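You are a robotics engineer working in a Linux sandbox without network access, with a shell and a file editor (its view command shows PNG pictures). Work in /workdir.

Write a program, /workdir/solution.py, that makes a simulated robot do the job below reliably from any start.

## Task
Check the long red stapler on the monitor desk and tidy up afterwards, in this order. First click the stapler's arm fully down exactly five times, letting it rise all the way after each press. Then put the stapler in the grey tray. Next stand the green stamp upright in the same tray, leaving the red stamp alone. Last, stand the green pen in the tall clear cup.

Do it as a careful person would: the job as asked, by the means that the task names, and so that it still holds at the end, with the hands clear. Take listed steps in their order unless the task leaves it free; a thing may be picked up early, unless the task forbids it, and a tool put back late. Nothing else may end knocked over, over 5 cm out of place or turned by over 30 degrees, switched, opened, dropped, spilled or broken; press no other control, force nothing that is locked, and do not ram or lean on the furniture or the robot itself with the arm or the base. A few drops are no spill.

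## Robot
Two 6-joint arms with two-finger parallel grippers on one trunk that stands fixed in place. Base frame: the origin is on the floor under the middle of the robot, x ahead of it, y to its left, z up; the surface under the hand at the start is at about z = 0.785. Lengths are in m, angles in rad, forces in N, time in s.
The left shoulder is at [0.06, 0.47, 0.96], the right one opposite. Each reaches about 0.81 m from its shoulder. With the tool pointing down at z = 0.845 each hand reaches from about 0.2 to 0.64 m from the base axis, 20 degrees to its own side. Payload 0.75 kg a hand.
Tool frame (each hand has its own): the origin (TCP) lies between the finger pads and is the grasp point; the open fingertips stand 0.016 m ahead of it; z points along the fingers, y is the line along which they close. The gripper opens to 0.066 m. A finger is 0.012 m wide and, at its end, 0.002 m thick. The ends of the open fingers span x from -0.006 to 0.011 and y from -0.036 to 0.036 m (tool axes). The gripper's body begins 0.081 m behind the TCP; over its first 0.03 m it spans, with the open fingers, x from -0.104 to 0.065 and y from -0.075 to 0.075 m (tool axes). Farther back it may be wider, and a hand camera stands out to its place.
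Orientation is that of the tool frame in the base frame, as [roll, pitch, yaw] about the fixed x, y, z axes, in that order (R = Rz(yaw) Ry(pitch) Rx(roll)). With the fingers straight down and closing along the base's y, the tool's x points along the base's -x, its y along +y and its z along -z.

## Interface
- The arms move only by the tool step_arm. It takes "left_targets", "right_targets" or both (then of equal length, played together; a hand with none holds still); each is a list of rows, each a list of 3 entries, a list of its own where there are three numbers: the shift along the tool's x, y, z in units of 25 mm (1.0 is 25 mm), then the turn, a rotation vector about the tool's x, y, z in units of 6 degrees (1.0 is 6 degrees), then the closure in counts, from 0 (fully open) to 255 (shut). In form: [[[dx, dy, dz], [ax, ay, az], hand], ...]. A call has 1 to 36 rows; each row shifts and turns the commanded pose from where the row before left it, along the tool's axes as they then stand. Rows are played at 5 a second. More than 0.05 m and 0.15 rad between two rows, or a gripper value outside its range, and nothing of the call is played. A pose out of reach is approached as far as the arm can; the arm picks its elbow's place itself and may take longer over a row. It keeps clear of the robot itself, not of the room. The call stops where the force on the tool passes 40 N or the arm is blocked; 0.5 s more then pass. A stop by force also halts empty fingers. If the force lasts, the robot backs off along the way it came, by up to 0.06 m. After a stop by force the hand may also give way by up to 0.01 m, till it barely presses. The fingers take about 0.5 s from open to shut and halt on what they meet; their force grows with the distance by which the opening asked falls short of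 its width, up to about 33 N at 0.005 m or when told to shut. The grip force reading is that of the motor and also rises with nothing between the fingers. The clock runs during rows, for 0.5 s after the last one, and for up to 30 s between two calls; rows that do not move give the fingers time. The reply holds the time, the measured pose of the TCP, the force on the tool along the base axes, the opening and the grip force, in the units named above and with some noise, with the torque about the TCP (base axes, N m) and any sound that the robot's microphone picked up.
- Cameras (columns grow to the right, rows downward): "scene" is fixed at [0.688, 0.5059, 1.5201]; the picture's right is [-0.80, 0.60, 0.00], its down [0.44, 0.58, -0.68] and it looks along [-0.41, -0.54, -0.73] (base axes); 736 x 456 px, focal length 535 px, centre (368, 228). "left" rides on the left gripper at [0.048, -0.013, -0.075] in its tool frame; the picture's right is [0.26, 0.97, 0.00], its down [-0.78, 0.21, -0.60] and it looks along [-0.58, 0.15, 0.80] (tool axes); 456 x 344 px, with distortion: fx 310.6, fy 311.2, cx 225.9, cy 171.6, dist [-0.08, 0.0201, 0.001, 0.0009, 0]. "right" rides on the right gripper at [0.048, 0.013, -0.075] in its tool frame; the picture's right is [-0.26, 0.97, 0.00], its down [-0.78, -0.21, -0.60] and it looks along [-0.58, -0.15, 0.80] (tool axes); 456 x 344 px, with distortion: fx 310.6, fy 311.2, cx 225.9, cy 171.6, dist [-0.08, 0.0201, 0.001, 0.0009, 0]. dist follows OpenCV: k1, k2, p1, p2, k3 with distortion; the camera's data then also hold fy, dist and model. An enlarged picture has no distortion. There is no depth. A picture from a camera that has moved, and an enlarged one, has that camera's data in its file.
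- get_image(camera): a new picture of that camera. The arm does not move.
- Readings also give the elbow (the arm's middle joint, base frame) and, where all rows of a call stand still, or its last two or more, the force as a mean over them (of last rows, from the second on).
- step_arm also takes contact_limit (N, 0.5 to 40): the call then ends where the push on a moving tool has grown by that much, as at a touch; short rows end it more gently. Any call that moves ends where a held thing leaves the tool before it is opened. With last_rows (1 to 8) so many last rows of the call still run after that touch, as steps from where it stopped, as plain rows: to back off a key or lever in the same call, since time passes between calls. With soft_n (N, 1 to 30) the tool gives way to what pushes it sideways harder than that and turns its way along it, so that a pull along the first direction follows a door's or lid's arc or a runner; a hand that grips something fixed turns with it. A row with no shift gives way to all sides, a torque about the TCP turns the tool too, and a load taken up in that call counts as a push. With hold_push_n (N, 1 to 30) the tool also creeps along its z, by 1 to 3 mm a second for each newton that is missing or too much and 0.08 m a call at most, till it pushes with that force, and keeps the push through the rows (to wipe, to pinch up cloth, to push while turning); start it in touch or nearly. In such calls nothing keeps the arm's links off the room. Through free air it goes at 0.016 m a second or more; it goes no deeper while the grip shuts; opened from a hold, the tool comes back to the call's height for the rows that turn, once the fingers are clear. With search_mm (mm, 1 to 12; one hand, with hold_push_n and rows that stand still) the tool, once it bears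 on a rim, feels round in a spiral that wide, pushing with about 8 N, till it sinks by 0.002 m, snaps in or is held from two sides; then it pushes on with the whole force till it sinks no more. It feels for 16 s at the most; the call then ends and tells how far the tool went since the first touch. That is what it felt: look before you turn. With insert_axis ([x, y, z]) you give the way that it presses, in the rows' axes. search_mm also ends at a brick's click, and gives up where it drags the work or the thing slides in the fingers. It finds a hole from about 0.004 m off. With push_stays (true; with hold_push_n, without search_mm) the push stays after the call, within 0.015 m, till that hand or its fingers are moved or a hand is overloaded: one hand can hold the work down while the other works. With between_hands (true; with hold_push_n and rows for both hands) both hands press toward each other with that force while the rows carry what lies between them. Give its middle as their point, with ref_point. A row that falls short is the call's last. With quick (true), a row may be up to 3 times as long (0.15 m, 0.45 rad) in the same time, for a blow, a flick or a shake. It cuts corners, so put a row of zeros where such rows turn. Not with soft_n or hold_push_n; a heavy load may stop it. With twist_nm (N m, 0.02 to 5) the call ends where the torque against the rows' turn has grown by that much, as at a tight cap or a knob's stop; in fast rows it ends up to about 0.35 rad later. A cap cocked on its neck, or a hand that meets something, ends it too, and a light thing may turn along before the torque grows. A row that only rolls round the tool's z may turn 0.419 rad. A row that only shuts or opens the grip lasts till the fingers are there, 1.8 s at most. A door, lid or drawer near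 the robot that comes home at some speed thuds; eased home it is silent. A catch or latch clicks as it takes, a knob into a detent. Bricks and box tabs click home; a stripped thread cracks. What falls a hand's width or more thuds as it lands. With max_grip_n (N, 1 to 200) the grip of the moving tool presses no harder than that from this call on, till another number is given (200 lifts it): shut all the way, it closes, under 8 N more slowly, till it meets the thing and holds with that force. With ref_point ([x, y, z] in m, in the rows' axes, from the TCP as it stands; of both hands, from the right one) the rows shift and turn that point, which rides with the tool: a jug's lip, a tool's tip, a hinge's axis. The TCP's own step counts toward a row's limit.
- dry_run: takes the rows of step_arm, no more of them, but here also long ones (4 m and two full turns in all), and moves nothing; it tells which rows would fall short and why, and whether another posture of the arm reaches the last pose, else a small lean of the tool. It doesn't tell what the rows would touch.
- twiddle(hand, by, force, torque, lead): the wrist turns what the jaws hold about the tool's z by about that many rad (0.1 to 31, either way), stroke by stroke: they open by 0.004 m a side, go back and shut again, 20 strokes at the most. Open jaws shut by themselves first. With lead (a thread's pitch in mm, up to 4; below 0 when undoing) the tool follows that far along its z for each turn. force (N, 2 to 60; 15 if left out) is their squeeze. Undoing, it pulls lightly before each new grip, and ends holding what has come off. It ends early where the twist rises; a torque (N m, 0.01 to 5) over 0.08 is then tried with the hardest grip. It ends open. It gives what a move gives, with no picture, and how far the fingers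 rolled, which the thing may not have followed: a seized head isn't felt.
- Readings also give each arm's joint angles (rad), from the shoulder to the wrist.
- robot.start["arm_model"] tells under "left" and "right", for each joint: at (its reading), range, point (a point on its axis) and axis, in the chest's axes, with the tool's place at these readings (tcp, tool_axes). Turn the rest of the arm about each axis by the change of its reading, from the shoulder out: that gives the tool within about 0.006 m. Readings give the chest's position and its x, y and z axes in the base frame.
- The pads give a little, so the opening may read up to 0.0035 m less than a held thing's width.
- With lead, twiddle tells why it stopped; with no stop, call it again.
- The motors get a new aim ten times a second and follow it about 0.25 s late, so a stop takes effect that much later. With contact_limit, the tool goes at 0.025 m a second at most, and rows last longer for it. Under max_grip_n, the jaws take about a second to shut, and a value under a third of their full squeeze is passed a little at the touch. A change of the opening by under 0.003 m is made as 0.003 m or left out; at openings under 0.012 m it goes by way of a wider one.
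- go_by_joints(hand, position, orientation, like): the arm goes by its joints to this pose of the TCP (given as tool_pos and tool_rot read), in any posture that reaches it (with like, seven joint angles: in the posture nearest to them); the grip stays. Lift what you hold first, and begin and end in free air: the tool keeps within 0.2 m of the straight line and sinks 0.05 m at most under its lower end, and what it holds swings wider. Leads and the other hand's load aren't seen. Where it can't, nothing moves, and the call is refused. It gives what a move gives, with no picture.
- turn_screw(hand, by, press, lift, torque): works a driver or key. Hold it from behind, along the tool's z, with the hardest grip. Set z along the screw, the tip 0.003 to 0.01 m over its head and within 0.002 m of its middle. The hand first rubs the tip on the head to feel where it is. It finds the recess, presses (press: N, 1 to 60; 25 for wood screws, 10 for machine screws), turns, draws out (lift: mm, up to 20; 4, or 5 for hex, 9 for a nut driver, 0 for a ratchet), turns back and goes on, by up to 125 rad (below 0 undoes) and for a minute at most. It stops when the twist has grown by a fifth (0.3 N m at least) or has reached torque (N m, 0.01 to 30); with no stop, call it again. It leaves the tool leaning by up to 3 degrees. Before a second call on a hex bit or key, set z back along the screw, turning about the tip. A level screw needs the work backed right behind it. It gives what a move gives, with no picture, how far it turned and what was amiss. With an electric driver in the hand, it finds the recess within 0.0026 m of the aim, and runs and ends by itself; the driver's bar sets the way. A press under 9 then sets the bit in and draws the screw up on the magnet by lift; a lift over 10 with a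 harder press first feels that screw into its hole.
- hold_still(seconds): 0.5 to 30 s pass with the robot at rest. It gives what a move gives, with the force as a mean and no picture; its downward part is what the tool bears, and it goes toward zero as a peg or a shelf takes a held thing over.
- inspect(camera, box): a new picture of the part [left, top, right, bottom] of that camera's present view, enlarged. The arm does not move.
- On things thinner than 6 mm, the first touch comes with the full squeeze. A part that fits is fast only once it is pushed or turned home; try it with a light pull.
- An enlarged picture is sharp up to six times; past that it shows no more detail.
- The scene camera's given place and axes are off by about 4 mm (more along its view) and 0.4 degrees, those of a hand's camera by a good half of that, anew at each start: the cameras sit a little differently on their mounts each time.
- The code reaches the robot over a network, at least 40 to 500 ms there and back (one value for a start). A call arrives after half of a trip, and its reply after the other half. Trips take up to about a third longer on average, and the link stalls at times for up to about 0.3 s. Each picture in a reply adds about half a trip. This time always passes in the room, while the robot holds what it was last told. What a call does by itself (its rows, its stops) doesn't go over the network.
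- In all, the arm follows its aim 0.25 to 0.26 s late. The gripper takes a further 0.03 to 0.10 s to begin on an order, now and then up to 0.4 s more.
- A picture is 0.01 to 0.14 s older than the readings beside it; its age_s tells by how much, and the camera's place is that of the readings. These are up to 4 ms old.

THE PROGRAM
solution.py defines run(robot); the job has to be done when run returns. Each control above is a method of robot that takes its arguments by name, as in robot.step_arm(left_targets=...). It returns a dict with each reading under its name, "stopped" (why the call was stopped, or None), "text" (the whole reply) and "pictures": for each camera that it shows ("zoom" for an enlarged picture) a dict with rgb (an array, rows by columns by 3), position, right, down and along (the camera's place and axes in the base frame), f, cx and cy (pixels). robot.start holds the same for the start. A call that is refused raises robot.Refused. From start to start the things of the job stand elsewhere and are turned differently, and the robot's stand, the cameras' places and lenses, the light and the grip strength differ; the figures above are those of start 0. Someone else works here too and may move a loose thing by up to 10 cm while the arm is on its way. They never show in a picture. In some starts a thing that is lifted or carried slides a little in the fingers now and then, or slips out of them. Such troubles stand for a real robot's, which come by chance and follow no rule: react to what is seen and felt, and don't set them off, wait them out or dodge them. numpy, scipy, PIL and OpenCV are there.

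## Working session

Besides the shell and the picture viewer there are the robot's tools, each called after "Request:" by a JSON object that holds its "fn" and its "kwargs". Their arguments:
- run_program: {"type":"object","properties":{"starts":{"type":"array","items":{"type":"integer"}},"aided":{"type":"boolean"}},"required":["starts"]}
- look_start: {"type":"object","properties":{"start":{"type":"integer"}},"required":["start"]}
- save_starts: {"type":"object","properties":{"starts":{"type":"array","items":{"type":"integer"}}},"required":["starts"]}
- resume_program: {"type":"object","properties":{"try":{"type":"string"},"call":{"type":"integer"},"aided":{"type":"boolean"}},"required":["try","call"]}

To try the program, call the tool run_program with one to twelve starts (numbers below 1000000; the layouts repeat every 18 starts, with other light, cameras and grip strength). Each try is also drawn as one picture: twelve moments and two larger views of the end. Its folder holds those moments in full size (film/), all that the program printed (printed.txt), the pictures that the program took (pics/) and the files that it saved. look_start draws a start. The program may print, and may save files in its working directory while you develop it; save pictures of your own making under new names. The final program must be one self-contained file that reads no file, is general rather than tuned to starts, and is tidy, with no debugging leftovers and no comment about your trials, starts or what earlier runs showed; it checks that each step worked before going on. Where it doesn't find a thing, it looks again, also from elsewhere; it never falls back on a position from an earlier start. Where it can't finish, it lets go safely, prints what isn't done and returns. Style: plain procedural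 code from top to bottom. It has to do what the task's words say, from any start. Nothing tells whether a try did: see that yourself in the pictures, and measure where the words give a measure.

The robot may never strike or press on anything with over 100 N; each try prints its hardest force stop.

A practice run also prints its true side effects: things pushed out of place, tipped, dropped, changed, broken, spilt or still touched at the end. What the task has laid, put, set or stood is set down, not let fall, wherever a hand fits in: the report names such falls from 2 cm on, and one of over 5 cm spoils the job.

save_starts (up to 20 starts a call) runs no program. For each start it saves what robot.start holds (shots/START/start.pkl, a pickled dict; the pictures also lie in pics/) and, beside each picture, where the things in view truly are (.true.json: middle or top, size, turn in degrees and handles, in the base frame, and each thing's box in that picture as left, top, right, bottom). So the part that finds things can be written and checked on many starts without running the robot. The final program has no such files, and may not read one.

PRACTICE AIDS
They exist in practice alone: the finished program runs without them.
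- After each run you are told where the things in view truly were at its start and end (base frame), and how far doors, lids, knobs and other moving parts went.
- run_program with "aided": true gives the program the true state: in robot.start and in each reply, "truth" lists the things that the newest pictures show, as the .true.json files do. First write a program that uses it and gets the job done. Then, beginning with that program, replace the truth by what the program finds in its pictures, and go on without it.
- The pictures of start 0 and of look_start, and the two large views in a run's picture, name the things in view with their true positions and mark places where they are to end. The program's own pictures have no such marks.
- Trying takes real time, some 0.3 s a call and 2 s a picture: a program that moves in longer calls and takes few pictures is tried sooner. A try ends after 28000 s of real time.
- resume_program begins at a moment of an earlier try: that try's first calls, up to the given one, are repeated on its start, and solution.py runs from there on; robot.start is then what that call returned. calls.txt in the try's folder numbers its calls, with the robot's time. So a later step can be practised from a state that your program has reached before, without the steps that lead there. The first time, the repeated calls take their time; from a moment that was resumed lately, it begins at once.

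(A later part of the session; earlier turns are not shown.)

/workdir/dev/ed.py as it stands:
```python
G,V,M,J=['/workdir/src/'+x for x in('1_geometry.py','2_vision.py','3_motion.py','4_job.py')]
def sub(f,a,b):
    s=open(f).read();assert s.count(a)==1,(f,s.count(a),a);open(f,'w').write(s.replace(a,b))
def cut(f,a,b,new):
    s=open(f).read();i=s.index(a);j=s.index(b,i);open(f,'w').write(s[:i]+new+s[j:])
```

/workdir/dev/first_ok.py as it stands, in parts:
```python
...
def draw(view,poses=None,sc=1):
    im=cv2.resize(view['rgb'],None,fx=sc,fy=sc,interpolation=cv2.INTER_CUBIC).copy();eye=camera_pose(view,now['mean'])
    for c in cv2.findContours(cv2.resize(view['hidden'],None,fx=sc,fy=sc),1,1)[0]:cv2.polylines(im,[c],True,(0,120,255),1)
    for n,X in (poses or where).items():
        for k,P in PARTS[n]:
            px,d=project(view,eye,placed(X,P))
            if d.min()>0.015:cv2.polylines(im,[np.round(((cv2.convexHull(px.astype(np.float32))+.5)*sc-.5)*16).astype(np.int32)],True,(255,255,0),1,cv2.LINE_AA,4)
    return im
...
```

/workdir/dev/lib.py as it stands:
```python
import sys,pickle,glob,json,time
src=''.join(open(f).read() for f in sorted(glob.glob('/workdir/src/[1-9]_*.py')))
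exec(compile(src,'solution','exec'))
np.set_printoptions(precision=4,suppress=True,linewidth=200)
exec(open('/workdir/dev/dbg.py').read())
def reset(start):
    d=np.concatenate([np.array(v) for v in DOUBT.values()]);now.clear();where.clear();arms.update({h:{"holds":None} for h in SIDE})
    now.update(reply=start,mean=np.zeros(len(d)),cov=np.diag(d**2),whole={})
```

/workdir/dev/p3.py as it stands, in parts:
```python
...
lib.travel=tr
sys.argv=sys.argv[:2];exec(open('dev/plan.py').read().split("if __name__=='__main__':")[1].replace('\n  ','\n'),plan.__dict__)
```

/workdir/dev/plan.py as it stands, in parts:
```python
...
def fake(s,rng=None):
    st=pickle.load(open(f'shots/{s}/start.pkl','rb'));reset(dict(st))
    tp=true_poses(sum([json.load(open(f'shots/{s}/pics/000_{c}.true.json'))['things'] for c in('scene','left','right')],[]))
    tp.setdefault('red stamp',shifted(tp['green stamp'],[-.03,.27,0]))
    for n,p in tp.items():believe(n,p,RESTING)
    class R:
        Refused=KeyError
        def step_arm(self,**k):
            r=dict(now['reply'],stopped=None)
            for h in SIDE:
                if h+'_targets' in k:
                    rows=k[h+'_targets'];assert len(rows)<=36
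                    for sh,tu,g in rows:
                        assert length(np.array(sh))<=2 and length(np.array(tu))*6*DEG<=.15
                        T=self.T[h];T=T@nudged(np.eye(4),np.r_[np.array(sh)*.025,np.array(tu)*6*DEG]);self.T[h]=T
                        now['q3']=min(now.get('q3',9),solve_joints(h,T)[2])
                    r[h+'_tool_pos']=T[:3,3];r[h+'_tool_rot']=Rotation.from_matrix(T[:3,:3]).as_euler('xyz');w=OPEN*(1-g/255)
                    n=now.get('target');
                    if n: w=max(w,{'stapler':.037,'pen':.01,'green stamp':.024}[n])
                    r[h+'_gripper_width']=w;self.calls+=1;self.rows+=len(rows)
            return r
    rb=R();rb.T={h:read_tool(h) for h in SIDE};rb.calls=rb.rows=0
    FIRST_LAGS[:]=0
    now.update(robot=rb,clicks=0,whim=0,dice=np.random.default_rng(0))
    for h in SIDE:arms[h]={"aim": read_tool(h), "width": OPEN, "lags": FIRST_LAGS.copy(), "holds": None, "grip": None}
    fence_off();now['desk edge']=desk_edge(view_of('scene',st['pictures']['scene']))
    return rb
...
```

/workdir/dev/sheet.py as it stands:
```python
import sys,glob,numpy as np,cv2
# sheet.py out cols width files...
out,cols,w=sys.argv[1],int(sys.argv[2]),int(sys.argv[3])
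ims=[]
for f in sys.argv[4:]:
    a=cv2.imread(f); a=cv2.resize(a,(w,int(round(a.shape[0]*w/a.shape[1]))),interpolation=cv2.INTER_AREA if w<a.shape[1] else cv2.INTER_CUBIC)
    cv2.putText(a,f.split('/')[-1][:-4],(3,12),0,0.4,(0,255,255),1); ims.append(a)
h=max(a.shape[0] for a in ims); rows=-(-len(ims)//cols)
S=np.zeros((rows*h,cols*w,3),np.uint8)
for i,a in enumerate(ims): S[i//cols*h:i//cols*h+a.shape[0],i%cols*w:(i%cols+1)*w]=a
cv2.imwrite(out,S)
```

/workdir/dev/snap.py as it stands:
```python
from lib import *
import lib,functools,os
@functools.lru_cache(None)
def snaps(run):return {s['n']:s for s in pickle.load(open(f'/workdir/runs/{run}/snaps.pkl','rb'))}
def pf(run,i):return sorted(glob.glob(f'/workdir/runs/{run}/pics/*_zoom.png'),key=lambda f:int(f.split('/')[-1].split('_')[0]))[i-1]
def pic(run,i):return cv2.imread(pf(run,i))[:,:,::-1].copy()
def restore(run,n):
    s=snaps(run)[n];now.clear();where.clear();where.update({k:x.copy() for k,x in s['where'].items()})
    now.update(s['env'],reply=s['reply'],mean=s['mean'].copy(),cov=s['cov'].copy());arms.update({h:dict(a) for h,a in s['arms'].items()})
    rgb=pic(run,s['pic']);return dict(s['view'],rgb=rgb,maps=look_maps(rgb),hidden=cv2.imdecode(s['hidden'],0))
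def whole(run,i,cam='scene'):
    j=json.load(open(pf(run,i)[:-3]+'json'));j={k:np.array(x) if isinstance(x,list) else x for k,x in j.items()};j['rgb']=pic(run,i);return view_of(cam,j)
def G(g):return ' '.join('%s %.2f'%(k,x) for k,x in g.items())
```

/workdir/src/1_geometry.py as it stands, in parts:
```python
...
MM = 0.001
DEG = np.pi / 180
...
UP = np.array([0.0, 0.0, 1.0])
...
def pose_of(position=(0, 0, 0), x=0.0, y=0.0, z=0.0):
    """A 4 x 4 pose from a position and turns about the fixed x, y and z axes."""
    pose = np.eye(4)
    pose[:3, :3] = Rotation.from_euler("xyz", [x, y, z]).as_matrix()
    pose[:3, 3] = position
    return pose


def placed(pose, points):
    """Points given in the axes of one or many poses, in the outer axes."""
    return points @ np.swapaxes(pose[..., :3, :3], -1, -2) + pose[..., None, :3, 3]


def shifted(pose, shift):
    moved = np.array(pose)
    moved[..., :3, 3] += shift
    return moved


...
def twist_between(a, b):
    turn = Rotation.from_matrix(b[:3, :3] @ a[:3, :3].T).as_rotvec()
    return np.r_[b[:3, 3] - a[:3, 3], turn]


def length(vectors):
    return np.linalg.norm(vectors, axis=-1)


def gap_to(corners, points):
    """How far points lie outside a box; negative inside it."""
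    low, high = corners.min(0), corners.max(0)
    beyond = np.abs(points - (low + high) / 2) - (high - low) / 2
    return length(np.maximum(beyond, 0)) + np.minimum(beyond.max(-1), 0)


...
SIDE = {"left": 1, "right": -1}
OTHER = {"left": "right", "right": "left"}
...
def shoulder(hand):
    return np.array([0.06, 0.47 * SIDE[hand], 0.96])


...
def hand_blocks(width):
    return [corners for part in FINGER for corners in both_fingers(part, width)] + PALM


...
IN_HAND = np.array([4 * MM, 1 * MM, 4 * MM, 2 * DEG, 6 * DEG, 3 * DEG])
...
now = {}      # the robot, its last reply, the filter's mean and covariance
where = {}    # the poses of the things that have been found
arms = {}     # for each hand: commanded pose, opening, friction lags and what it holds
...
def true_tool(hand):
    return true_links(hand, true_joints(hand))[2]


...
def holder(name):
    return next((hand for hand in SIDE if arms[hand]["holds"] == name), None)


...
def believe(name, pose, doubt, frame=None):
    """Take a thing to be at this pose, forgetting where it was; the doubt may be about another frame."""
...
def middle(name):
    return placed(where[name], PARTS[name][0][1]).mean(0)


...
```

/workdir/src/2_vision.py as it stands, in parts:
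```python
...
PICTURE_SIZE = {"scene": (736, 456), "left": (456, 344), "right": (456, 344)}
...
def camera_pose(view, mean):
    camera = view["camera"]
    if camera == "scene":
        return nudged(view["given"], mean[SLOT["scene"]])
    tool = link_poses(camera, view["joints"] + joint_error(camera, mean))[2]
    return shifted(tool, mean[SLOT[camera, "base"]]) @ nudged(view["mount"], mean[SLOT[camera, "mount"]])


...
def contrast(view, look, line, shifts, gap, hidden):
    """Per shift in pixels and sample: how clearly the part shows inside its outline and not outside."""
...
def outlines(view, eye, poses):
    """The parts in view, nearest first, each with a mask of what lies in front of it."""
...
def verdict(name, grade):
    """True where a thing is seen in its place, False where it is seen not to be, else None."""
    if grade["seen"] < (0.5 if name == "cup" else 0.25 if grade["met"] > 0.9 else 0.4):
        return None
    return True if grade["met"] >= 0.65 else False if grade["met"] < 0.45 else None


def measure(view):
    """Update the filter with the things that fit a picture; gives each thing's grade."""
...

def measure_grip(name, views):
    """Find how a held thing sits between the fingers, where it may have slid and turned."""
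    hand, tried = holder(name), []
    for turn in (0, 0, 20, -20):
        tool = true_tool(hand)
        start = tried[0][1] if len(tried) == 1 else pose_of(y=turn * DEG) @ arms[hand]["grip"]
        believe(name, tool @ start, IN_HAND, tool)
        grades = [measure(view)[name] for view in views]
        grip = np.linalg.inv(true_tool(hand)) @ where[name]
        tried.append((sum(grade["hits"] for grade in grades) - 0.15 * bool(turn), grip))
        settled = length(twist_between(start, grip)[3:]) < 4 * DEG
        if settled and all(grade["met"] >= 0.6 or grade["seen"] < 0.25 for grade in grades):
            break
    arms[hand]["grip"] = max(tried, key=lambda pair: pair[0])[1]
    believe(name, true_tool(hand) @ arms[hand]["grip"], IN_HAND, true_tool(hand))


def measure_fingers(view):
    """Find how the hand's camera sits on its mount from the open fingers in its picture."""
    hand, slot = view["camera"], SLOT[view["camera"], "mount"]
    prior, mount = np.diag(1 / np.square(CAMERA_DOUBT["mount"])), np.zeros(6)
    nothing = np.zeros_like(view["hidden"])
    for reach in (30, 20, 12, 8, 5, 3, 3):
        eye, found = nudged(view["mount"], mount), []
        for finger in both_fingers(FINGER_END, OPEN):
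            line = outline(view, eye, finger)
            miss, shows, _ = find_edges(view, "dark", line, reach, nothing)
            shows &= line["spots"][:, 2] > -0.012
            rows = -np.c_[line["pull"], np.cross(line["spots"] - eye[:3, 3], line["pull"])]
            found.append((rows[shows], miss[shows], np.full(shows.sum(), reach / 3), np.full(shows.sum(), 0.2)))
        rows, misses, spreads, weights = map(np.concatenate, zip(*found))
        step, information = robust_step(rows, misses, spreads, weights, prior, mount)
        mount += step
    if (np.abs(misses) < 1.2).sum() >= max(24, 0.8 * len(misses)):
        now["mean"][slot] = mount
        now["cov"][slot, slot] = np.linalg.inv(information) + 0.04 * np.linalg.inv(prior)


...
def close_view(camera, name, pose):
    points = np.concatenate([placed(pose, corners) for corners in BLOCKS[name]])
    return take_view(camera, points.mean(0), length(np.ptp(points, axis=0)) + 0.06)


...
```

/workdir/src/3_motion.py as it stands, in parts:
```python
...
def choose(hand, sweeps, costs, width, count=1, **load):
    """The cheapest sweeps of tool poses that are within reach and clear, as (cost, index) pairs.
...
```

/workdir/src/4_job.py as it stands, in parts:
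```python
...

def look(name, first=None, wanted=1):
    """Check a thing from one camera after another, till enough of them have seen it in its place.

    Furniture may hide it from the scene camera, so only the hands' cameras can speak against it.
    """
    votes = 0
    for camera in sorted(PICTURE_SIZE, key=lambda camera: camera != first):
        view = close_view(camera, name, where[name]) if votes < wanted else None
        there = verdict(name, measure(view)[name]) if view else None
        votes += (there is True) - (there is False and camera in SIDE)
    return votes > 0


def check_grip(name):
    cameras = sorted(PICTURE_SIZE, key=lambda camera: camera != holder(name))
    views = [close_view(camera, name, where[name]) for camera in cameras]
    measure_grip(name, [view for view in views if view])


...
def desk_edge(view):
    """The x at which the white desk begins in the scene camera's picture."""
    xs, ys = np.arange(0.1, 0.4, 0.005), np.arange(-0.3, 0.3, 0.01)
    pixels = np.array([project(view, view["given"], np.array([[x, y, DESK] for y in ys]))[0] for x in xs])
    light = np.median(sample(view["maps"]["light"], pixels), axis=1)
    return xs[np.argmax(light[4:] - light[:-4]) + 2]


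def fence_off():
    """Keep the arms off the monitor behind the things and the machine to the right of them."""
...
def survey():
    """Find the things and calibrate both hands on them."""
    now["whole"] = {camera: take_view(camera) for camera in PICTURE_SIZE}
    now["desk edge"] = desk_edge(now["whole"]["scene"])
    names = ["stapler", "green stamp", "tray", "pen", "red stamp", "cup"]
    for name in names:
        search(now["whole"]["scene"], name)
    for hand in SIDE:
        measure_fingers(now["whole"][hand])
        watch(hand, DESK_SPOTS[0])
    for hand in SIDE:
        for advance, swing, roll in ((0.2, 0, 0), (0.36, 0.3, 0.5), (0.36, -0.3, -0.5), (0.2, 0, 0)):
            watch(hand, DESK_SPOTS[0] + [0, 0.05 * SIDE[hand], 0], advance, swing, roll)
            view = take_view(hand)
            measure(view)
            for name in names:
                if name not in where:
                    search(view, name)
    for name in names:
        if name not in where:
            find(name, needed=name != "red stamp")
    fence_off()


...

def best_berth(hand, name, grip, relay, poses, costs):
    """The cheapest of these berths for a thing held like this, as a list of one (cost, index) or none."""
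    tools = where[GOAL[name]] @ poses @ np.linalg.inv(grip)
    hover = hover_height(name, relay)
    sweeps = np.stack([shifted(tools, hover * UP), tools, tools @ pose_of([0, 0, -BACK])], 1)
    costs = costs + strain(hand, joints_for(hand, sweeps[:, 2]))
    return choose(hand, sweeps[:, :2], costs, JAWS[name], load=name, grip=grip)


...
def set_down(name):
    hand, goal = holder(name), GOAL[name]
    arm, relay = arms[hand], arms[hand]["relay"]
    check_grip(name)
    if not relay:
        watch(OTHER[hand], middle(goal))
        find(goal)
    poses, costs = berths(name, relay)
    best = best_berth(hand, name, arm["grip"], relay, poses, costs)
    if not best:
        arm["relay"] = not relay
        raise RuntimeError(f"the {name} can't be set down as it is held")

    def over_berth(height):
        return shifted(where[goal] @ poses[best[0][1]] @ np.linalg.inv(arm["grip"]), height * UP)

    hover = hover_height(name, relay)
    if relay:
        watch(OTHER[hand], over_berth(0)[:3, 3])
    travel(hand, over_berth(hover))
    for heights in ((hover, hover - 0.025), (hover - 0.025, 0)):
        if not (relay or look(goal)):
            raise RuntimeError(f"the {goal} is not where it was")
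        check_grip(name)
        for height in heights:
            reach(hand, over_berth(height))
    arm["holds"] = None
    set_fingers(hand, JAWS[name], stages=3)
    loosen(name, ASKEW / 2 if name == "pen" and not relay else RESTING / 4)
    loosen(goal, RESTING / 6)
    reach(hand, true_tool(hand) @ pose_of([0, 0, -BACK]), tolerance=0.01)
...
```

```bash
cd /workdir; sed -n '/PLAN stapler/,/tray is not/p' runs/014_start43/log.txt | head -38 | tail -26 | cut -c1-140;  sed -n '/tray is not/,/PLAN green/p' runs/014_start43/log.txt | grep -v "==" | cut -c1-140 | head -24; cd runs/014_start43; python3 ../../dev/sheet.py ../../dev/s.png 3 450 v037.jpg v038.jpg v039.jpg v049.jpg v050.jpg v051.jpg
```

```text
 138.3 c90  reach r [380.1  87.2 852. ] miss [0.4 1.4 7.2] 1.0deg F [  1.1   0.8 -11.1] w32.7
 138.3 c90 == set_down stapler
 138.3 c93  see v031 right f292 sta+85/42
 138.3 c93  see v032 scene f1774 sta+100/77 tra?90/16 pen+125/35 cup+98/81
 138.3 c93  see v033 left f693 sta+93/77 gre+100/68 tra?100/2 cup+100/100
 138.3 c93  look stapler True moved [-0.7 -0.6  0.2] [-0.3 -0.6  0.2] TCP in thing [ 1.3 -1.  41.8] held
 140.9 c94  travel l [ 189.3  221.6 1131. ] miss [4.  2.5 1.3] 0.5deg q [-1.1 -0.6  2.   0.   1.2 -0. ] w66.0
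 140.9 c94 == find tray
 140.9 c95  see v034 scene f1200 sta+100/77 tra+83/83 cup?100/31
 140.9 c95  look tray True moved [-0. -0. -0.] [ 0.  0. -0.] at [ 402.3 -188.   784.9] err 
 152.3 c98  travel r [ 385.4 -157.5  864.8] miss [-1.5 -3.8 -5.7] 0.7deg q [ 0.8  0.2  2.  -0.4  0.4  0.7] w35.1
 152.3 c99  see v035 scene f1200 sta-29/66 tra-28/73 cup?100/33
 152.3 c100  see v036 left f564 sta-25/62 tra+68/73
 152.3 c100  look tray True moved [-0.1 -0.2  0. ] [ 0.   0.  -0.1] at [ 402.2 -188.3  784.9] err 
 152.3 c103  see v037 right f292 sta-40/47 tra?64/17
 152.3 c103  see v038 scene f1796 sta-32/69 tra-36/73
 152.3 c103  see v039 left f833 sta-26/67 tra+83/75
 152.3 c103  see v040 right f292 sta-40/47 tra?100/17
 152.3 c103  see v041 scene f1796 sta-31/66 tra-38/75
 152.3 c103  see v042 left f833 sta-26/67 tra+94/75
 152.3 c103  see v043 right f292 sta-5/66 tra?100/14
 152.3 c103  see v044 scene f1796 sta+71/44 tra-35/80
 152.3 c103  see v045 left f833 sta-10/47 tra+95/86
 152.3 c103  see v046 right f292 sta-14/44 tra?100/17
 152.3 c103  see v047 scene f1796 sta-30/69 tra-33/66
 152.3 c103  see v048 left f833 sta-26/67 tra+100/70
 163.7 c113 !! set_down the tray is not where it was
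 166.2 c114  reach r [ 385.7 -157.1  862.2] miss [-1.1  6.9  3.1] 1.3deg F [  1.6  -0.3 -11.6] w35.1
 166.2 c117  see v052 right f292 sta?52/36 tra?100/14
 166.2 c117  see v053 scene f1830 sta?51/58 tra-22/80
 166.2 c117  see v054 left f853 sta?53/56 tra?53/77
 166.2 c117  see v055 right f292 sta?52/36 tra?100/14
 166.2 c117  see v056 scene f1830 sta?51/58 tra-22/80
 166.2 c117  see v057 left f853 sta?53/56 tra?53/77
 166.2 c117  see v058 right f292 sta-41/42 tra?100/11
 166.2 c117  see v059 scene f1830 sta?64/44 tra-22/80
 166.2 c117  see v060 left f853 sta-29/48 tra?55/80
 166.2 c117  see v061 right f292 sta-18/44 tra?100/14
 166.2 c117  see v062 scene f1830 sta-35/77 tra-26/66
 166.2 c117  see v063 left f853 sta-32/78 tra?51/73
 166.2 c117  look stapler True moved [0. 0. 0.] [-0.  0.  0.] TCP in thing [ 1.2 -1.4 42. ] held
 168.5 c118  travel l [ 188.9  221.3 1131.1] miss [0.4 0.6 2.2] 0.3deg q [-1.1 -0.6  2.   0.   1.2 -0. ] w66.0
 168.5 c119  see v064 scene f1210 sta?48/69 tra-24/80 cup?100/34
 168.5 c120  see v065 left f563 sta?60/73 tra?57/84
 168.5 c121  see v066 right f292 sta?61/36 tra?100/14
 168.5 c121  look tray False moved [-0.   0.5  0. ] [ 0. -0.  0.] at [ 402.2 -189.7  784.9] err 
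 168.5 c121  travel l [ 189.   221.4 1131.1] miss [0.4 0.5 2.1] 0.3deg q [-1.1 -0.6  2.   0.   1.2 -0. ] w66.0
 168.5 c122  see v067 scene f1210 sta?52/66 tra+100/78 cup?100/34
 168.5 c122  look tray True moved [ 7.5 -0.4  0. ] [ 0.   0.  -0.9] at [ 409.8 -190.1  784.9] err 
 170.9 c123  travel r [ 393.7 -158.6  865. ] miss [0.9 2.2 8.4] 1.2deg q [ 0.8  0.3  2.  -0.4  0.4  0.7] w35.0
```

View /workdir/dev/s.png

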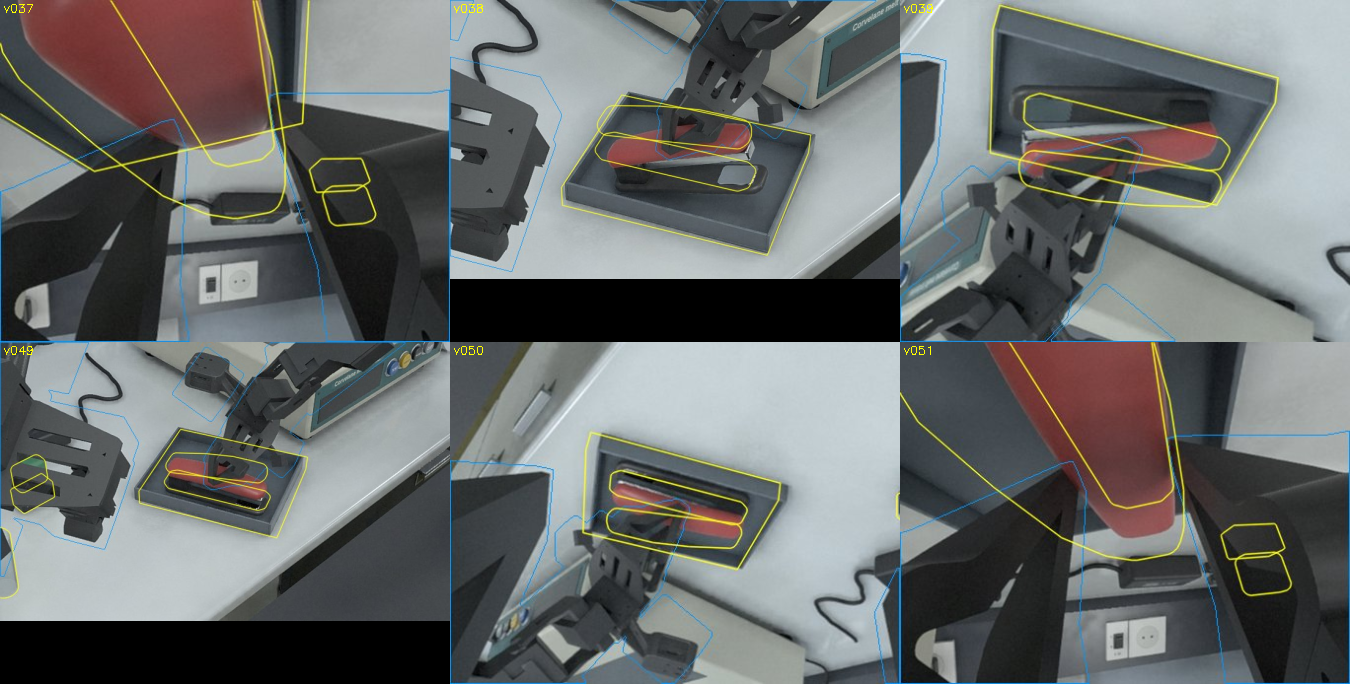

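```bash
cd /workdir; cat > /tmp/e1.py <<'EOF'
import sys;sys.path.append('dev')
from ed import *
cut(V,'def measure_grip(','def measure_fingers(','''def likely_slides(name, views):
    """Grips into which a held thing may have slid and turned, those that stand out most first."""
    hand = holder(name)
    slides = itertools.product(range(-24, 25, 8), range(-8, 25, 8), range(-48, 49, 8))
    grips = np.array([pose_of([x * MM, 0, z * MM], y=turn * DEG) for x, z, turn in slides]) @ arms[hand]["grip"]
    scores = np.zeros(len(grips))
    for view in views:
        eye = camera_pose(view, now["mean"])
        for index, pose in enumerate(true_tool(hand) @ grips):
            for _, _, look, line, cover in outlines(view, eye, {name: pose}):
                scores[index] += contrast(view, look, line, np.zeros((1, 2)), 4 * MM * line["scale"], cover).mean()
    return grips[np.argsort(-scores)]


def fit_grip(name, grip, views):
    """Refine a grip on the pictures: gives it with the grades of those that show enough of the thing."""
    hand = holder(name)
    for _ in range(2):
        believe(name, true_tool(hand) @ grip, IN_HAND, true_tool(hand))
        grades = [grade for grade in (measure(view)[name] for view in views) if grade["seen"] >= 0.25]
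        start, grip = grip, np.linalg.inv(true_tool(hand)) @ where[name]
        if length(twist_between(start, grip)[3:]) < 4 * DEG:
            break
    return grip, grades


def measure_grip(name, views):
    """Find how a held thing sits between the fingers; the old grip is kept unless a picture shows better."""
    hand = holder(name)
    grip, grades = fit_grip(name, arms[hand]["grip"], views)
    if any(grade["met"] < 0.6 for grade in grades):
        for other, graded in [fit_grip(name, start, views) for start in likely_slides(name, views)[:4]]:
            if sum(grade["hits"] for grade in graded) > sum(grade["hits"] for grade in grades) + 0.15:
                grip, grades = other, graded
    if any(grade["met"] >= 0.6 for grade in grades):
        arms[hand]["grip"] = grip
    believe(name, true_tool(hand) @ arms[hand]["grip"], IN_HAND, true_tool(hand))


''')
cut(J,'def look(','def check_grip(','''def look(name, first=None, wanted=1):
    """Check a thing from one camera after another, till enough of them have seen it in its place.

    Gives None where no camera can tell. Furniture may hide the thing from the scene camera, so
    that one does not outvote the hands' cameras.
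    """
    votes, told = 0, False
    for camera in sorted(PICTURE_SIZE, key=lambda camera: camera != first):
        view = close_view(camera, name, where[name]) if votes < wanted else None
        there = verdict(name, measure(view)[name]) if view else None
        votes += (there is True) - (there is False and camera in SIDE)
        told = told or there is not None
    return votes > 0 if told else None


''')
sub(J,'''def best_berth(''','''def hides(tools, eye, point):
    """For each tool pose: whether the hand would stand between an eye and a point."""
    sight = placed(np.linalg.inv(tools), np.linspace(point, eye, 60))
    return np.min([gap_to(corners, sight).min(1) for corners in hand_blocks(0)], axis=0) < 0.012


def best_berth(''')
sub(J,'''    return choose(hand, sweeps[:, :2], costs,''','''    if name == "pen" and not relay:
        mouth, onlooker = middle("cup") + 0.05 * UP, shoulder(OTHER[hand]) * [1, 0.55, 1] + [0.14, 0, 0.2]
        costs += 3 * hides(sweeps[:, 0], onlooker, mouth) + hides(sweeps[:, 0], now["scene eye"], mouth)
    return choose(hand, sweeps[:, :2], costs,''')
sub(J,'''    now["desk edge"] = desk_edge(now["whole"]["scene"])
''','''    now["scene eye"] = now["whole"]["scene"]["given"][:3, 3]
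    now["desk edge"] = desk_edge(now["whole"]["scene"])
''')
sub(J,'''    best = best_berth(hand, name, arm["grip"], relay, poses, costs)
    if not best:
''','''    # Where the fingers would touch first, the thing is let go a few millimetres higher.
    for drop in (0, 4 * MM, 12 * MM)[:3 if name == "pen" else 2]:
        best = best_berth(hand, name, arm["grip"], relay, shifted(poses, drop * UP), costs)
        if best:
            break
    else:
''')
sub(J,'''np.linalg.inv(arm["grip"]), height * UP)''','''np.linalg.inv(arm["grip"]), (drop + height) * UP)''')
sub(J,'''        if not (relay or look(goal)):
''','''        if not relay and look(goal) is False:
''')
sub('dev/plan.py',"fence_off();now['desk edge']","fence_off();now['scene eye']=np.array(st['pictures']['scene']['position']);now['desk edge']")
sub('dev/log.py',"'desk edge'","'desk edge','scene eye'")
EOF
python3 /tmp/e1.py; cat > dev/t43.py <<'EOF'
from snap import *
run=sys.argv[1]
for first in map(int,sys.argv[2:]):
    ns=[first];S=snaps(run)
    while ns[-1]+1 in S and S[ns[-1]+1]['view']['camera'] not in [S[n]['view']['camera'] for n in ns] and len(ns)<3:ns.append(ns[-1]+1)
    views=[restore(run,n) for n in ns[::-1]][::-1]
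    h=[h for h in SIDE if arms[h]['holds']][0];name=arms[h]['holds'];g0=arms[h]['grip'];t=time.time()
    fg=lib.fit_grip
    def f(n,g,v):
        r=fg(n,g,v);d=twist_between(g0,r[0]);print('   ',np.round(d[:3]*1e3),np.round(d[3:]/DEG),['%.0f/%.0f'%(x['met']*100,x['seen']*100) for x in r[1]]);return r
    lib.fit_grip=f;measure_grip(name,views);lib.fit_grip=fg
    d=twist_between(g0,arms[h]['grip']);print(ns,name,np.round(d[:3]*1e3),np.round(d[3:]/DEG),'%.1fs'%(time.time()-t))
    cv2.imwrite('dev/g%d.jpg'%first,np.hstack([cv2.resize(draw(v),(460,330)) for v in views])[:,:,::-1])
EOF
python3 dev/t43.py 014_start43 37 52 162; python3 dev/t43.py 013_start34 104 117; grep -n "held" runs/013_start38/log.txt | head -3; python3 dev/sheet.py dev/s.png 1 1300 dev/g37.jpg dev/g52.jpg
```

```text
    [ 0. -0.  0.] [ 0.  0. -0.] ['40/47', '32/69', '26/67']
    [23. -2.  9.] [ 1. 16.  1.] ['94/48', '98/75', '90/75']
    [23. -2. 10.] [ 1. 16.  1.] ['76/52', '98/75', '94/75']
    [23. -2.  9.] [ 1. 16.  1.] ['97/47', '98/77', '96/75']
    [23. -2. 10.] [ 2. 16.  0.] ['90/48', '98/77', '98/75']
[37, 38, 39] stapler [23. -2.  9.] [ 1. 16.  1.] 1.0s
    [0. 0. 0.] [-0.  0.  0.] ['52/36', '51/58', '53/56']
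    [ 7.  0. 20.] [ 1. -6.  1.] ['100/38', '100/81', '81/84']
    [ 8.  1. 20.] [ 0. -6.  2.] ['96/41', '100/81', '87/84']
    [ 8.  1. 20.] [ 0. -6.  1.] ['100/34', '100/81', '87/84']
    [ 8.  1. 20.] [-0. -6.  2.] ['96/39', '100/81', '91/84']
[52, 53, 54] stapler [ 7.  0. 20.] [ 1. -6.  1.] 1.2s
    [ 1. -0. -1.] [0. 2. 0.] []
[162, 163, 164] pen [0. 0. 0.] [0. 0. 0.] 0.1s
    [ 2. -0.  2.] [ 0. -0.  0.] ['111/55', '125/75']
[104, 105, 106] pen [ 2. -0.  2.] [ 0. -0.  0.] 0.1s
    [-5. -2.  4.] [ 0. -3. -2.] ['118/53', '125/72']
[117, 118] pen [-5. -2.  4.] [ 0. -3. -2.] 0.1s
122: 152.1 c99  look stapler True moved [ 0.9 -0.  -0.1] [0.  0.5 0.2] TCP in thing [-0.7 -1.1 41.8] held
142: 164.1 c107  look stapler True moved [17.2 -0.7 10.9] [ 0.7 31.3  0.7] TCP in thing [ 4.3 -1.1 47.5] held
150: 180.4 c118  look stapler True moved [-2.  -0.7  0.9] [ 1.1 -1.4 -0.7] TCP in thing [ 5.1 -0.9 48.6] held
```

View /workdir/dev/s.png

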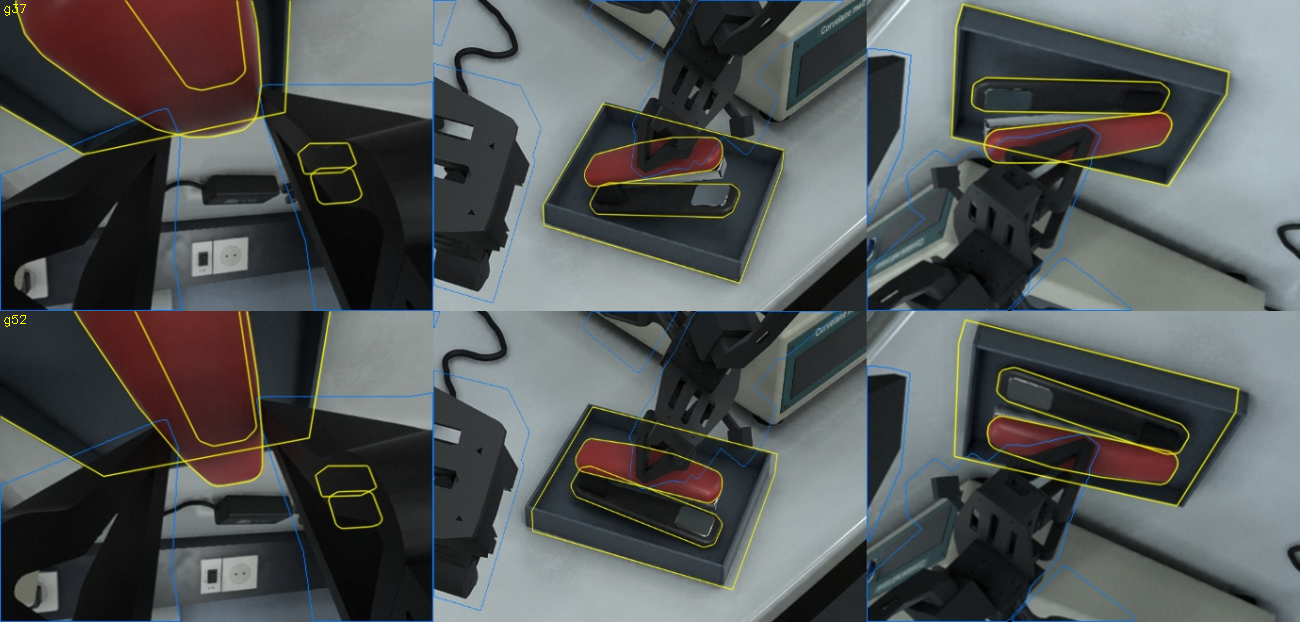

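```bash
cd /workdir && ls && wc -l src/*.py && cat dev/build.sh && cat src/1_geometry.py
```

```text
__pycache__
dev
pics
runs
shots
solution.py
src
start0
  294 src/1_geometry.py
  416 src/2_vision.py
  237 src/3_motion.py
  473 src/4_job.py
 1420 total
#!/bin/sh
# build.sh [addon.py ...]
cd /workdir; cat src/[1-9]_*.py "$@" > solution.py; python3 -m py_compile solution.py
"""Click the stapler five times, put it and the green stamp in the tray, stand the pen in the cup.

Simple solids are fitted to the outlines in the pictures. One Kalman filter holds the poses of the
things together with the errors of the cameras and of the arms' joints, so every look also
calibrates the robot. Grasps and routes are chosen by search, and each step is checked by sight or
by the readings before the next one begins.
"""
import itertools

import cv2
import numpy as np
from scipy.spatial import ConvexHull
from scipy.spatial.transform import Rotation

MM = 0.001
DEG = np.pi / 180
DESK = 0.785
UP = np.array([0.0, 0.0, 1.0])


# ---------------------------------------------------------------- geometry

def pose_of(position=(0, 0, 0), x=0.0, y=0.0, z=0.0):
    """A 4 x 4 pose from a position and turns about the fixed x, y and z axes."""
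    pose = np.eye(4)
    pose[:3, :3] = Rotation.from_euler("xyz", [x, y, z]).as_matrix()
    pose[:3, 3] = position
    return pose


def placed(pose, points):
    """Points given in the axes of one or many poses, in the outer axes."""
    return points @ np.swapaxes(pose[..., :3, :3], -1, -2) + pose[..., None, :3, 3]


def shifted(pose, shift):
    moved = np.array(pose)
    moved[..., :3, 3] += shift
    return moved


def nudged(pose, twist):
    """A pose shifted and turned about its own origin, along the outer axes."""
    moved = shifted(pose, twist[:3])
    moved[:3, :3] = Rotation.from_rotvec(twist[3:]).as_matrix() @ pose[:3, :3]
    return moved


def twist_between(a, b):
    turn = Rotation.from_matrix(b[:3, :3] @ a[:3, :3].T).as_rotvec()
    return np.r_[b[:3, 3] - a[:3, 3], turn]


def length(vectors):
    return np.linalg.norm(vectors, axis=-1)


def gap_to(corners, points):
    """How far points lie outside a box; negative inside it."""
    low, high = corners.min(0), corners.max(0)
    beyond = np.abs(points - (low + high) / 2) - (high - low) / 2
    return length(np.maximum(beyond, 0)) + np.minimum(beyond.max(-1), 0)


def block(x, y, z, far_x=None, far_y=None):
    """The corners of a box given in mm, which may taper to another rectangle at its second z."""
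    ends = zip(z, (x, far_x or x), (y, far_y or y))
    return np.array([(a, b, c) for c, xs, ys in ends for a in xs for b in ys]) * MM


def walls(x, y, thickness, height):
    """The four walls of an open box with these half sizes, in mm."""
    return ([block((-x, x), (side * y, side * (y - thickness)), (0, height)) for side in (1, -1)]
            + [block((side * x, side * (x - thickness)), (-y, y), (0, height)) for side in (1, -1)])


def skin(corners, spacing):
    """Points spread over the faces of a block."""
    counts = [int(length(corners[7] - corners[7 - k]) / spacing) + 2 for k in (4, 2, 1)]
    grid = np.array(list(itertools.product(*[np.linspace(0, 1, n) for n in counts])))
    grid = grid[((grid == 0) | (grid == 1)).any(1)]
    ends = np.array(list(itertools.product((0, 1), repeat=3)))
    return np.where(ends, grid[:, None], 1 - grid[:, None]).prod(2) @ corners


def rounded(balls, both_ends=False):
    """The hull of balls (x, y, z, radius in mm), mirrored in y and, if asked, in x."""
    balls = np.array(balls) * MM
    balls = np.r_[balls, balls * [1, -1, 1, 1]]
    if both_ends:
        balls = np.r_[balls, balls * [-1, 1, 1, 1]]
    height = np.linspace(-0.99, 0.99, 120)
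    angle, radius = 2.39996 * np.arange(120), np.sqrt(1 - height ** 2)
    sphere = np.c_[radius * np.cos(angle), radius * np.sin(angle), height]
    points = (balls[:, None, :3] + balls[:, None, 3:] * sphere).reshape(-1, 3)
    return points[ConvexHull(points).vertices]


def turned(*rings):
    """The hull of rings (height, radius in mm) around the z axis."""
    angles = np.arange(32) * np.pi / 16
    return np.array([(r * np.cos(a), r * np.sin(a), z) for z, r in rings for a in angles]) * MM


# ---------------------------------------------------------------- the things and the room

# Each thing is a list of convex parts, named by their look; the first part identifies it.
# The stapler's nose and the pen's tip point along +x.
STAMP_HANDLE = rounded([[15.8, 3.9, 61.7, 8], [15.8, 3.9, 37.5, 8]], True)
STAMP_FOOT = rounded([[23.9, 11, 2.8, 3], [23.9, 11, 26.5, 3]], True)
PARTS = {
    "stapler": [("red", rounded([[-62.8, 7.5, 34.5, 9.7], [-21.1, 10.4, 44.8, 7.7],
                                 [16.8, 8.4, 48.8, 10.1], [45.1, 8.8, 50.3, 8.7],
                                 [58.4, 6.8, 50.6, 9.2], [60.8, 2.3, 49.7, 8.1]])),
                ("dark", rounded([[69.5, 9, 5, 5.3], [64.2, 13.7, 4.5, 5.3]], True))],
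    "green stamp": [("green", STAMP_HANDLE), ("dark", STAMP_FOOT)],
    "red stamp": [("red", STAMP_HANDLE), ("dark", STAMP_FOOT)],
    "pen": [("green", turned((-62, 3), (-58, 4.8), (19, 4.8))[:, ::-1]),
            ("dark", turned((20, 5), (53, 4.6))[:, ::-1])],
    "tray": [("slate", block((-100, 100), (-80, 80), (0, 22)))],
    "cup": [("clear", turned((0, 16), (85, 19.5)))],
}
PEN_SEAM = turned((14, 6), (23, 6))[:, ::-1]    # where the green fades into the dark grip
FINGER_END = np.array([[-1, 0, 16], [8.8, 0, 16], [-3.5, 2, 16], [8.6, 2, 16],
                       [-16.7, 4, -30], [20.7, 10.4, -30], [17.8, 21.7, -30]]) * MM

# Blocks to keep clear of. Floors count as lying 3 mm lower, since fingertips may touch them.
STAMP_BLOCKS = [block((-27, 27), (-14, 14), (0, 30)), block((-24, 24), (-12, 12), (30, 70))]
BLOCKS = {
    "stapler": [block((-75, 0), (-19, 19), (0, 55)), block((0, 75), (-19, 19), (0, 60))],
    "green stamp": STAMP_BLOCKS,
    "red stamp": STAMP_BLOCKS,
    "pen": [block((-71, 71), (-5, 5), (-5, 5))],
    "tray": walls(100, 80, 6, 22) + [block((-100, 100), (-80, 80), (-10, 0))],
    "cup": walls(19, 19, 3, 85),
}
DESK_TOP = block((100, 1200), (-1200, 1200), (600, 782))
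PLATFORM = block((-250, 180), (-620, 620), (750, 834))
TRAY_FLOOR, CUP_FLOOR = 3 * MM, 4 * MM
TRAY_INSIDE = np.array([0.094, 0.074])


# ---------------------------------------------------------------- the arms

SIDE = {"left": 1, "right": -1}
OTHER = {"left": "right", "right": "left"}
UPPER_ARM, FOREARM, HAND, CRANK = 0.3058, 0.3, 0.1997, 0.196
OPEN = 0.066
# Joint ranges that stay off the stops, the stretched elbow and the straight wrist.
LOWEST = np.array([-2.0, -1.5, 0.48, -2.6, 0.22, -2.95])
HIGHEST = np.array([2.0, 1.17, 2.75, 2.6, 2.13, 2.95])
STRETCHED = 0.88    # with the elbow straighter than this, friction begins to read as a large force
FINGER = [block((-4, 9), (0, 3), (16, -30), (-19, 23), (2, 23)),
          block((-19, 23), (2, 23), (-30, -45), (-27, 30), (0, 33)),
          block((-27, 30), (0, 33), (-45, -81))]
PALM = [block((-28, 32), (-77, 77), (-79, -112)), block((-106, -50), (-24, 24), (-80, -130)),
        block((36, 66), (-24, 24), (-74, -100)), block((-32, 32), (-32, 32), (-112, -235))]
LINK = block((-34, 34), (-34, 34), (-30, 320))


def shoulder(hand):
    return np.array([0.06, 0.47 * SIDE[hand], 0.96])


def link_poses(hand, joints):
    """The poses of upper arm, forearm and tool for one or many sets of six joint angles."""
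    q = np.atleast_2d(joints)
    upper = Rotation.from_euler("ZY", np.c_[q[:, 0], q[:, 1] + CRANK])
    fore = Rotation.from_euler("ZY", np.c_[q[:, 0], q[:, 1] + q[:, 2]])
    tool = fore * Rotation.from_euler("ZYZ", q[:, 3:])
    poses = np.tile(np.eye(4), (3, len(q), 1, 1))
    poses[:, :, :3, :3] = [turn.as_matrix() for turn in (upper, fore, tool)]
    poses[0, :, :3, 3] = shoulder(hand)
    poses[1, :, :3, 3] = poses[0, :, :3, 3] + UPPER_ARM * poses[0, :, :3, 2]
    poses[2, :, :3, 3] = poses[1, :, :3, 3] + FOREARM * poses[1, :, :3, 2] + HAND * poses[2, :, :3, 2]
    return poses if np.ndim(joints) > 1 else poses[:, 0]


def solve_joints(hand, tools):
    """The joint angles for one or many tool poses; the elbow comes out straight where too far."""
    poses = tools.reshape(-1, 4, 4)
    wrist = poses[:, :3, 3] - HAND * poses[:, :3, 2] - shoulder(hand)
    waist = np.arctan2(wrist[:, 1], wrist[:, 0])
    cosine = (length(wrist) ** 2 - UPPER_ARM ** 2 - FOREARM ** 2) / (2 * UPPER_ARM * FOREARM)
    bend = np.arccos(np.clip(cosine, -1, 1))
    lean = np.arctan2(length(wrist[:, :2]), wrist[:, 2]) - np.arctan2(
        FOREARM * np.sin(bend), UPPER_ARM + FOREARM * np.cos(bend))
    fore = Rotation.from_euler("ZY", np.c_[waist, lean + bend]).as_matrix()
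    rest = np.swapaxes(fore, 1, 2) @ poses[:, :3, :3]
    joints = np.c_[waist, lean - CRANK, bend + CRANK, np.arctan2(rest[:, 1, 2], rest[:, 0, 2]),
                   np.arccos(np.clip(rest[:, 2, 2], -1, 1)), np.arctan2(rest[:, 2, 1], -rest[:, 2, 0])]
    return joints.reshape(tools.shape[:-2] + (6,))


def both_fingers(points, width):
    return [(points + [0, width / 2, 0]) * [1, side, 1] for side in (1, -1)]


def hand_blocks(width):
    return [corners for part in FINGER for corners in both_fingers(part, width)] + PALM


# ---------------------------------------------------------------- what the program knows

# The filter's entries with their first uncertainties. The things' own entries are set when found.
CAMERA_DOUBT = {"mount": [2 * MM] * 3 + [0.2 * DEG] * 3, "base": [3 * MM, 3 * MM, 1.5 * MM],
                "zeros": np.array([0.9, 0.35, 0.5, 2.8, 1.6, 2.3]) * DEG,
                "play": np.array([0.08, 0.1, 0.15, 0.2, 0.3, 0.2]) * DEG}
DOUBT = {"scene": [3.5 * MM] * 3 + [0.3 * DEG] * 3,
         **{(hand, key): doubt for hand in SIDE for key, doubt in CAMERA_DOUBT.items()},
         **{name: [1.0] * 6 for name in PARTS}}
SLOT = {key: slice(end - len(DOUBT[key]), end)
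        for key, end in zip(DOUBT, np.cumsum([len(doubt) for doubt in DOUBT.values()]))}
RESTING = np.array([15 * MM, 15 * MM, 0.3 * MM, 0.15 * DEG, 0.15 * DEG, 6 * DEG])
IN_HAND = np.array([4 * MM, 1 * MM, 4 * MM, 2 * DEG, 6 * DEG, 3 * DEG])
ASKEW = np.array([12 * MM] * 3 + [12 * DEG] * 3)

now = {}      # the robot, its last reply, the filter's mean and covariance
where = {}    # the poses of the things that have been found
arms = {}     # for each hand: commanded pose, opening, friction lags and what it holds


def read_tool(hand):
    reply = now["reply"]
    return pose_of(reply[hand + "_tool_pos"], *reply[hand + "_tool_rot"])


def joint_error(hand, mean=None):
    mean = now["mean"] if mean is None else mean
    return mean[SLOT[hand, "zeros"]] + mean[SLOT[hand, "play"]]


def true_joints(hand):
    return solve_joints(hand, read_tool(hand)) + joint_error(hand)


def true_links(hand, joints):
    return shifted(link_poses(hand, joints), now["mean"][SLOT[hand, "base"]])


def true_tool(hand):
    return true_links(hand, true_joints(hand))[2]


def joints_for(hand, tools):
    return solve_joints(hand, shifted(tools, -now["mean"][SLOT[hand, "base"]]))


def opening(hand):
    return now["reply"][hand + "_gripper_width"]


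def holder(name):
    return next((hand for hand in SIDE if arms[hand]["holds"] == name), None)


def arm_blocks(hand):
    """An arm as it stands, as (pose, corners) pairs."""
    upper, fore, tool = true_links(hand, true_joints(hand))
    return [(upper, LINK), (fore, LINK)] + [(tool, corners) for corners in hand_blocks(opening(hand))]


def believe(name, pose, doubt, frame=None):
    """Take a thing to be at this pose, forgetting where it was; the doubt may be about another frame."""
    slot, spread = SLOT[name], np.diag(doubt)
    if frame is not None:
        spread = np.kron(np.eye(2), frame[:3, :3]) @ spread
        spread[:3] += np.cross(spread[3:], pose[:3, 3] - frame[:3, 3], axis=0)
    where[name] = pose
    now["cov"][slot, :] = now["cov"][:, slot] = 0
    now["cov"][slot, slot] = spread @ spread.T


def loosen(key, doubt):
    now["cov"][SLOT[key], SLOT[key]] += np.diag(np.square(doubt))


def within(name, points):
    """Points in a thing's own axes."""
    return placed(np.linalg.inv(where[name]), np.atleast_2d(points))


def middle(name):
    return placed(where[name], PARTS[name][0][1]).mean(0)


def upright(name):
    """Whether a thing's own z axis points roughly up."""
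    return where[name][2, 2] > 0.7


def floor_under(name, point):
    in_tray = name != "tray" and "tray" in where and (np.abs(within("tray", point)[0, :2]) < TRAY_INSIDE).all()
    return DESK + TRAY_FLOOR * in_tray
```

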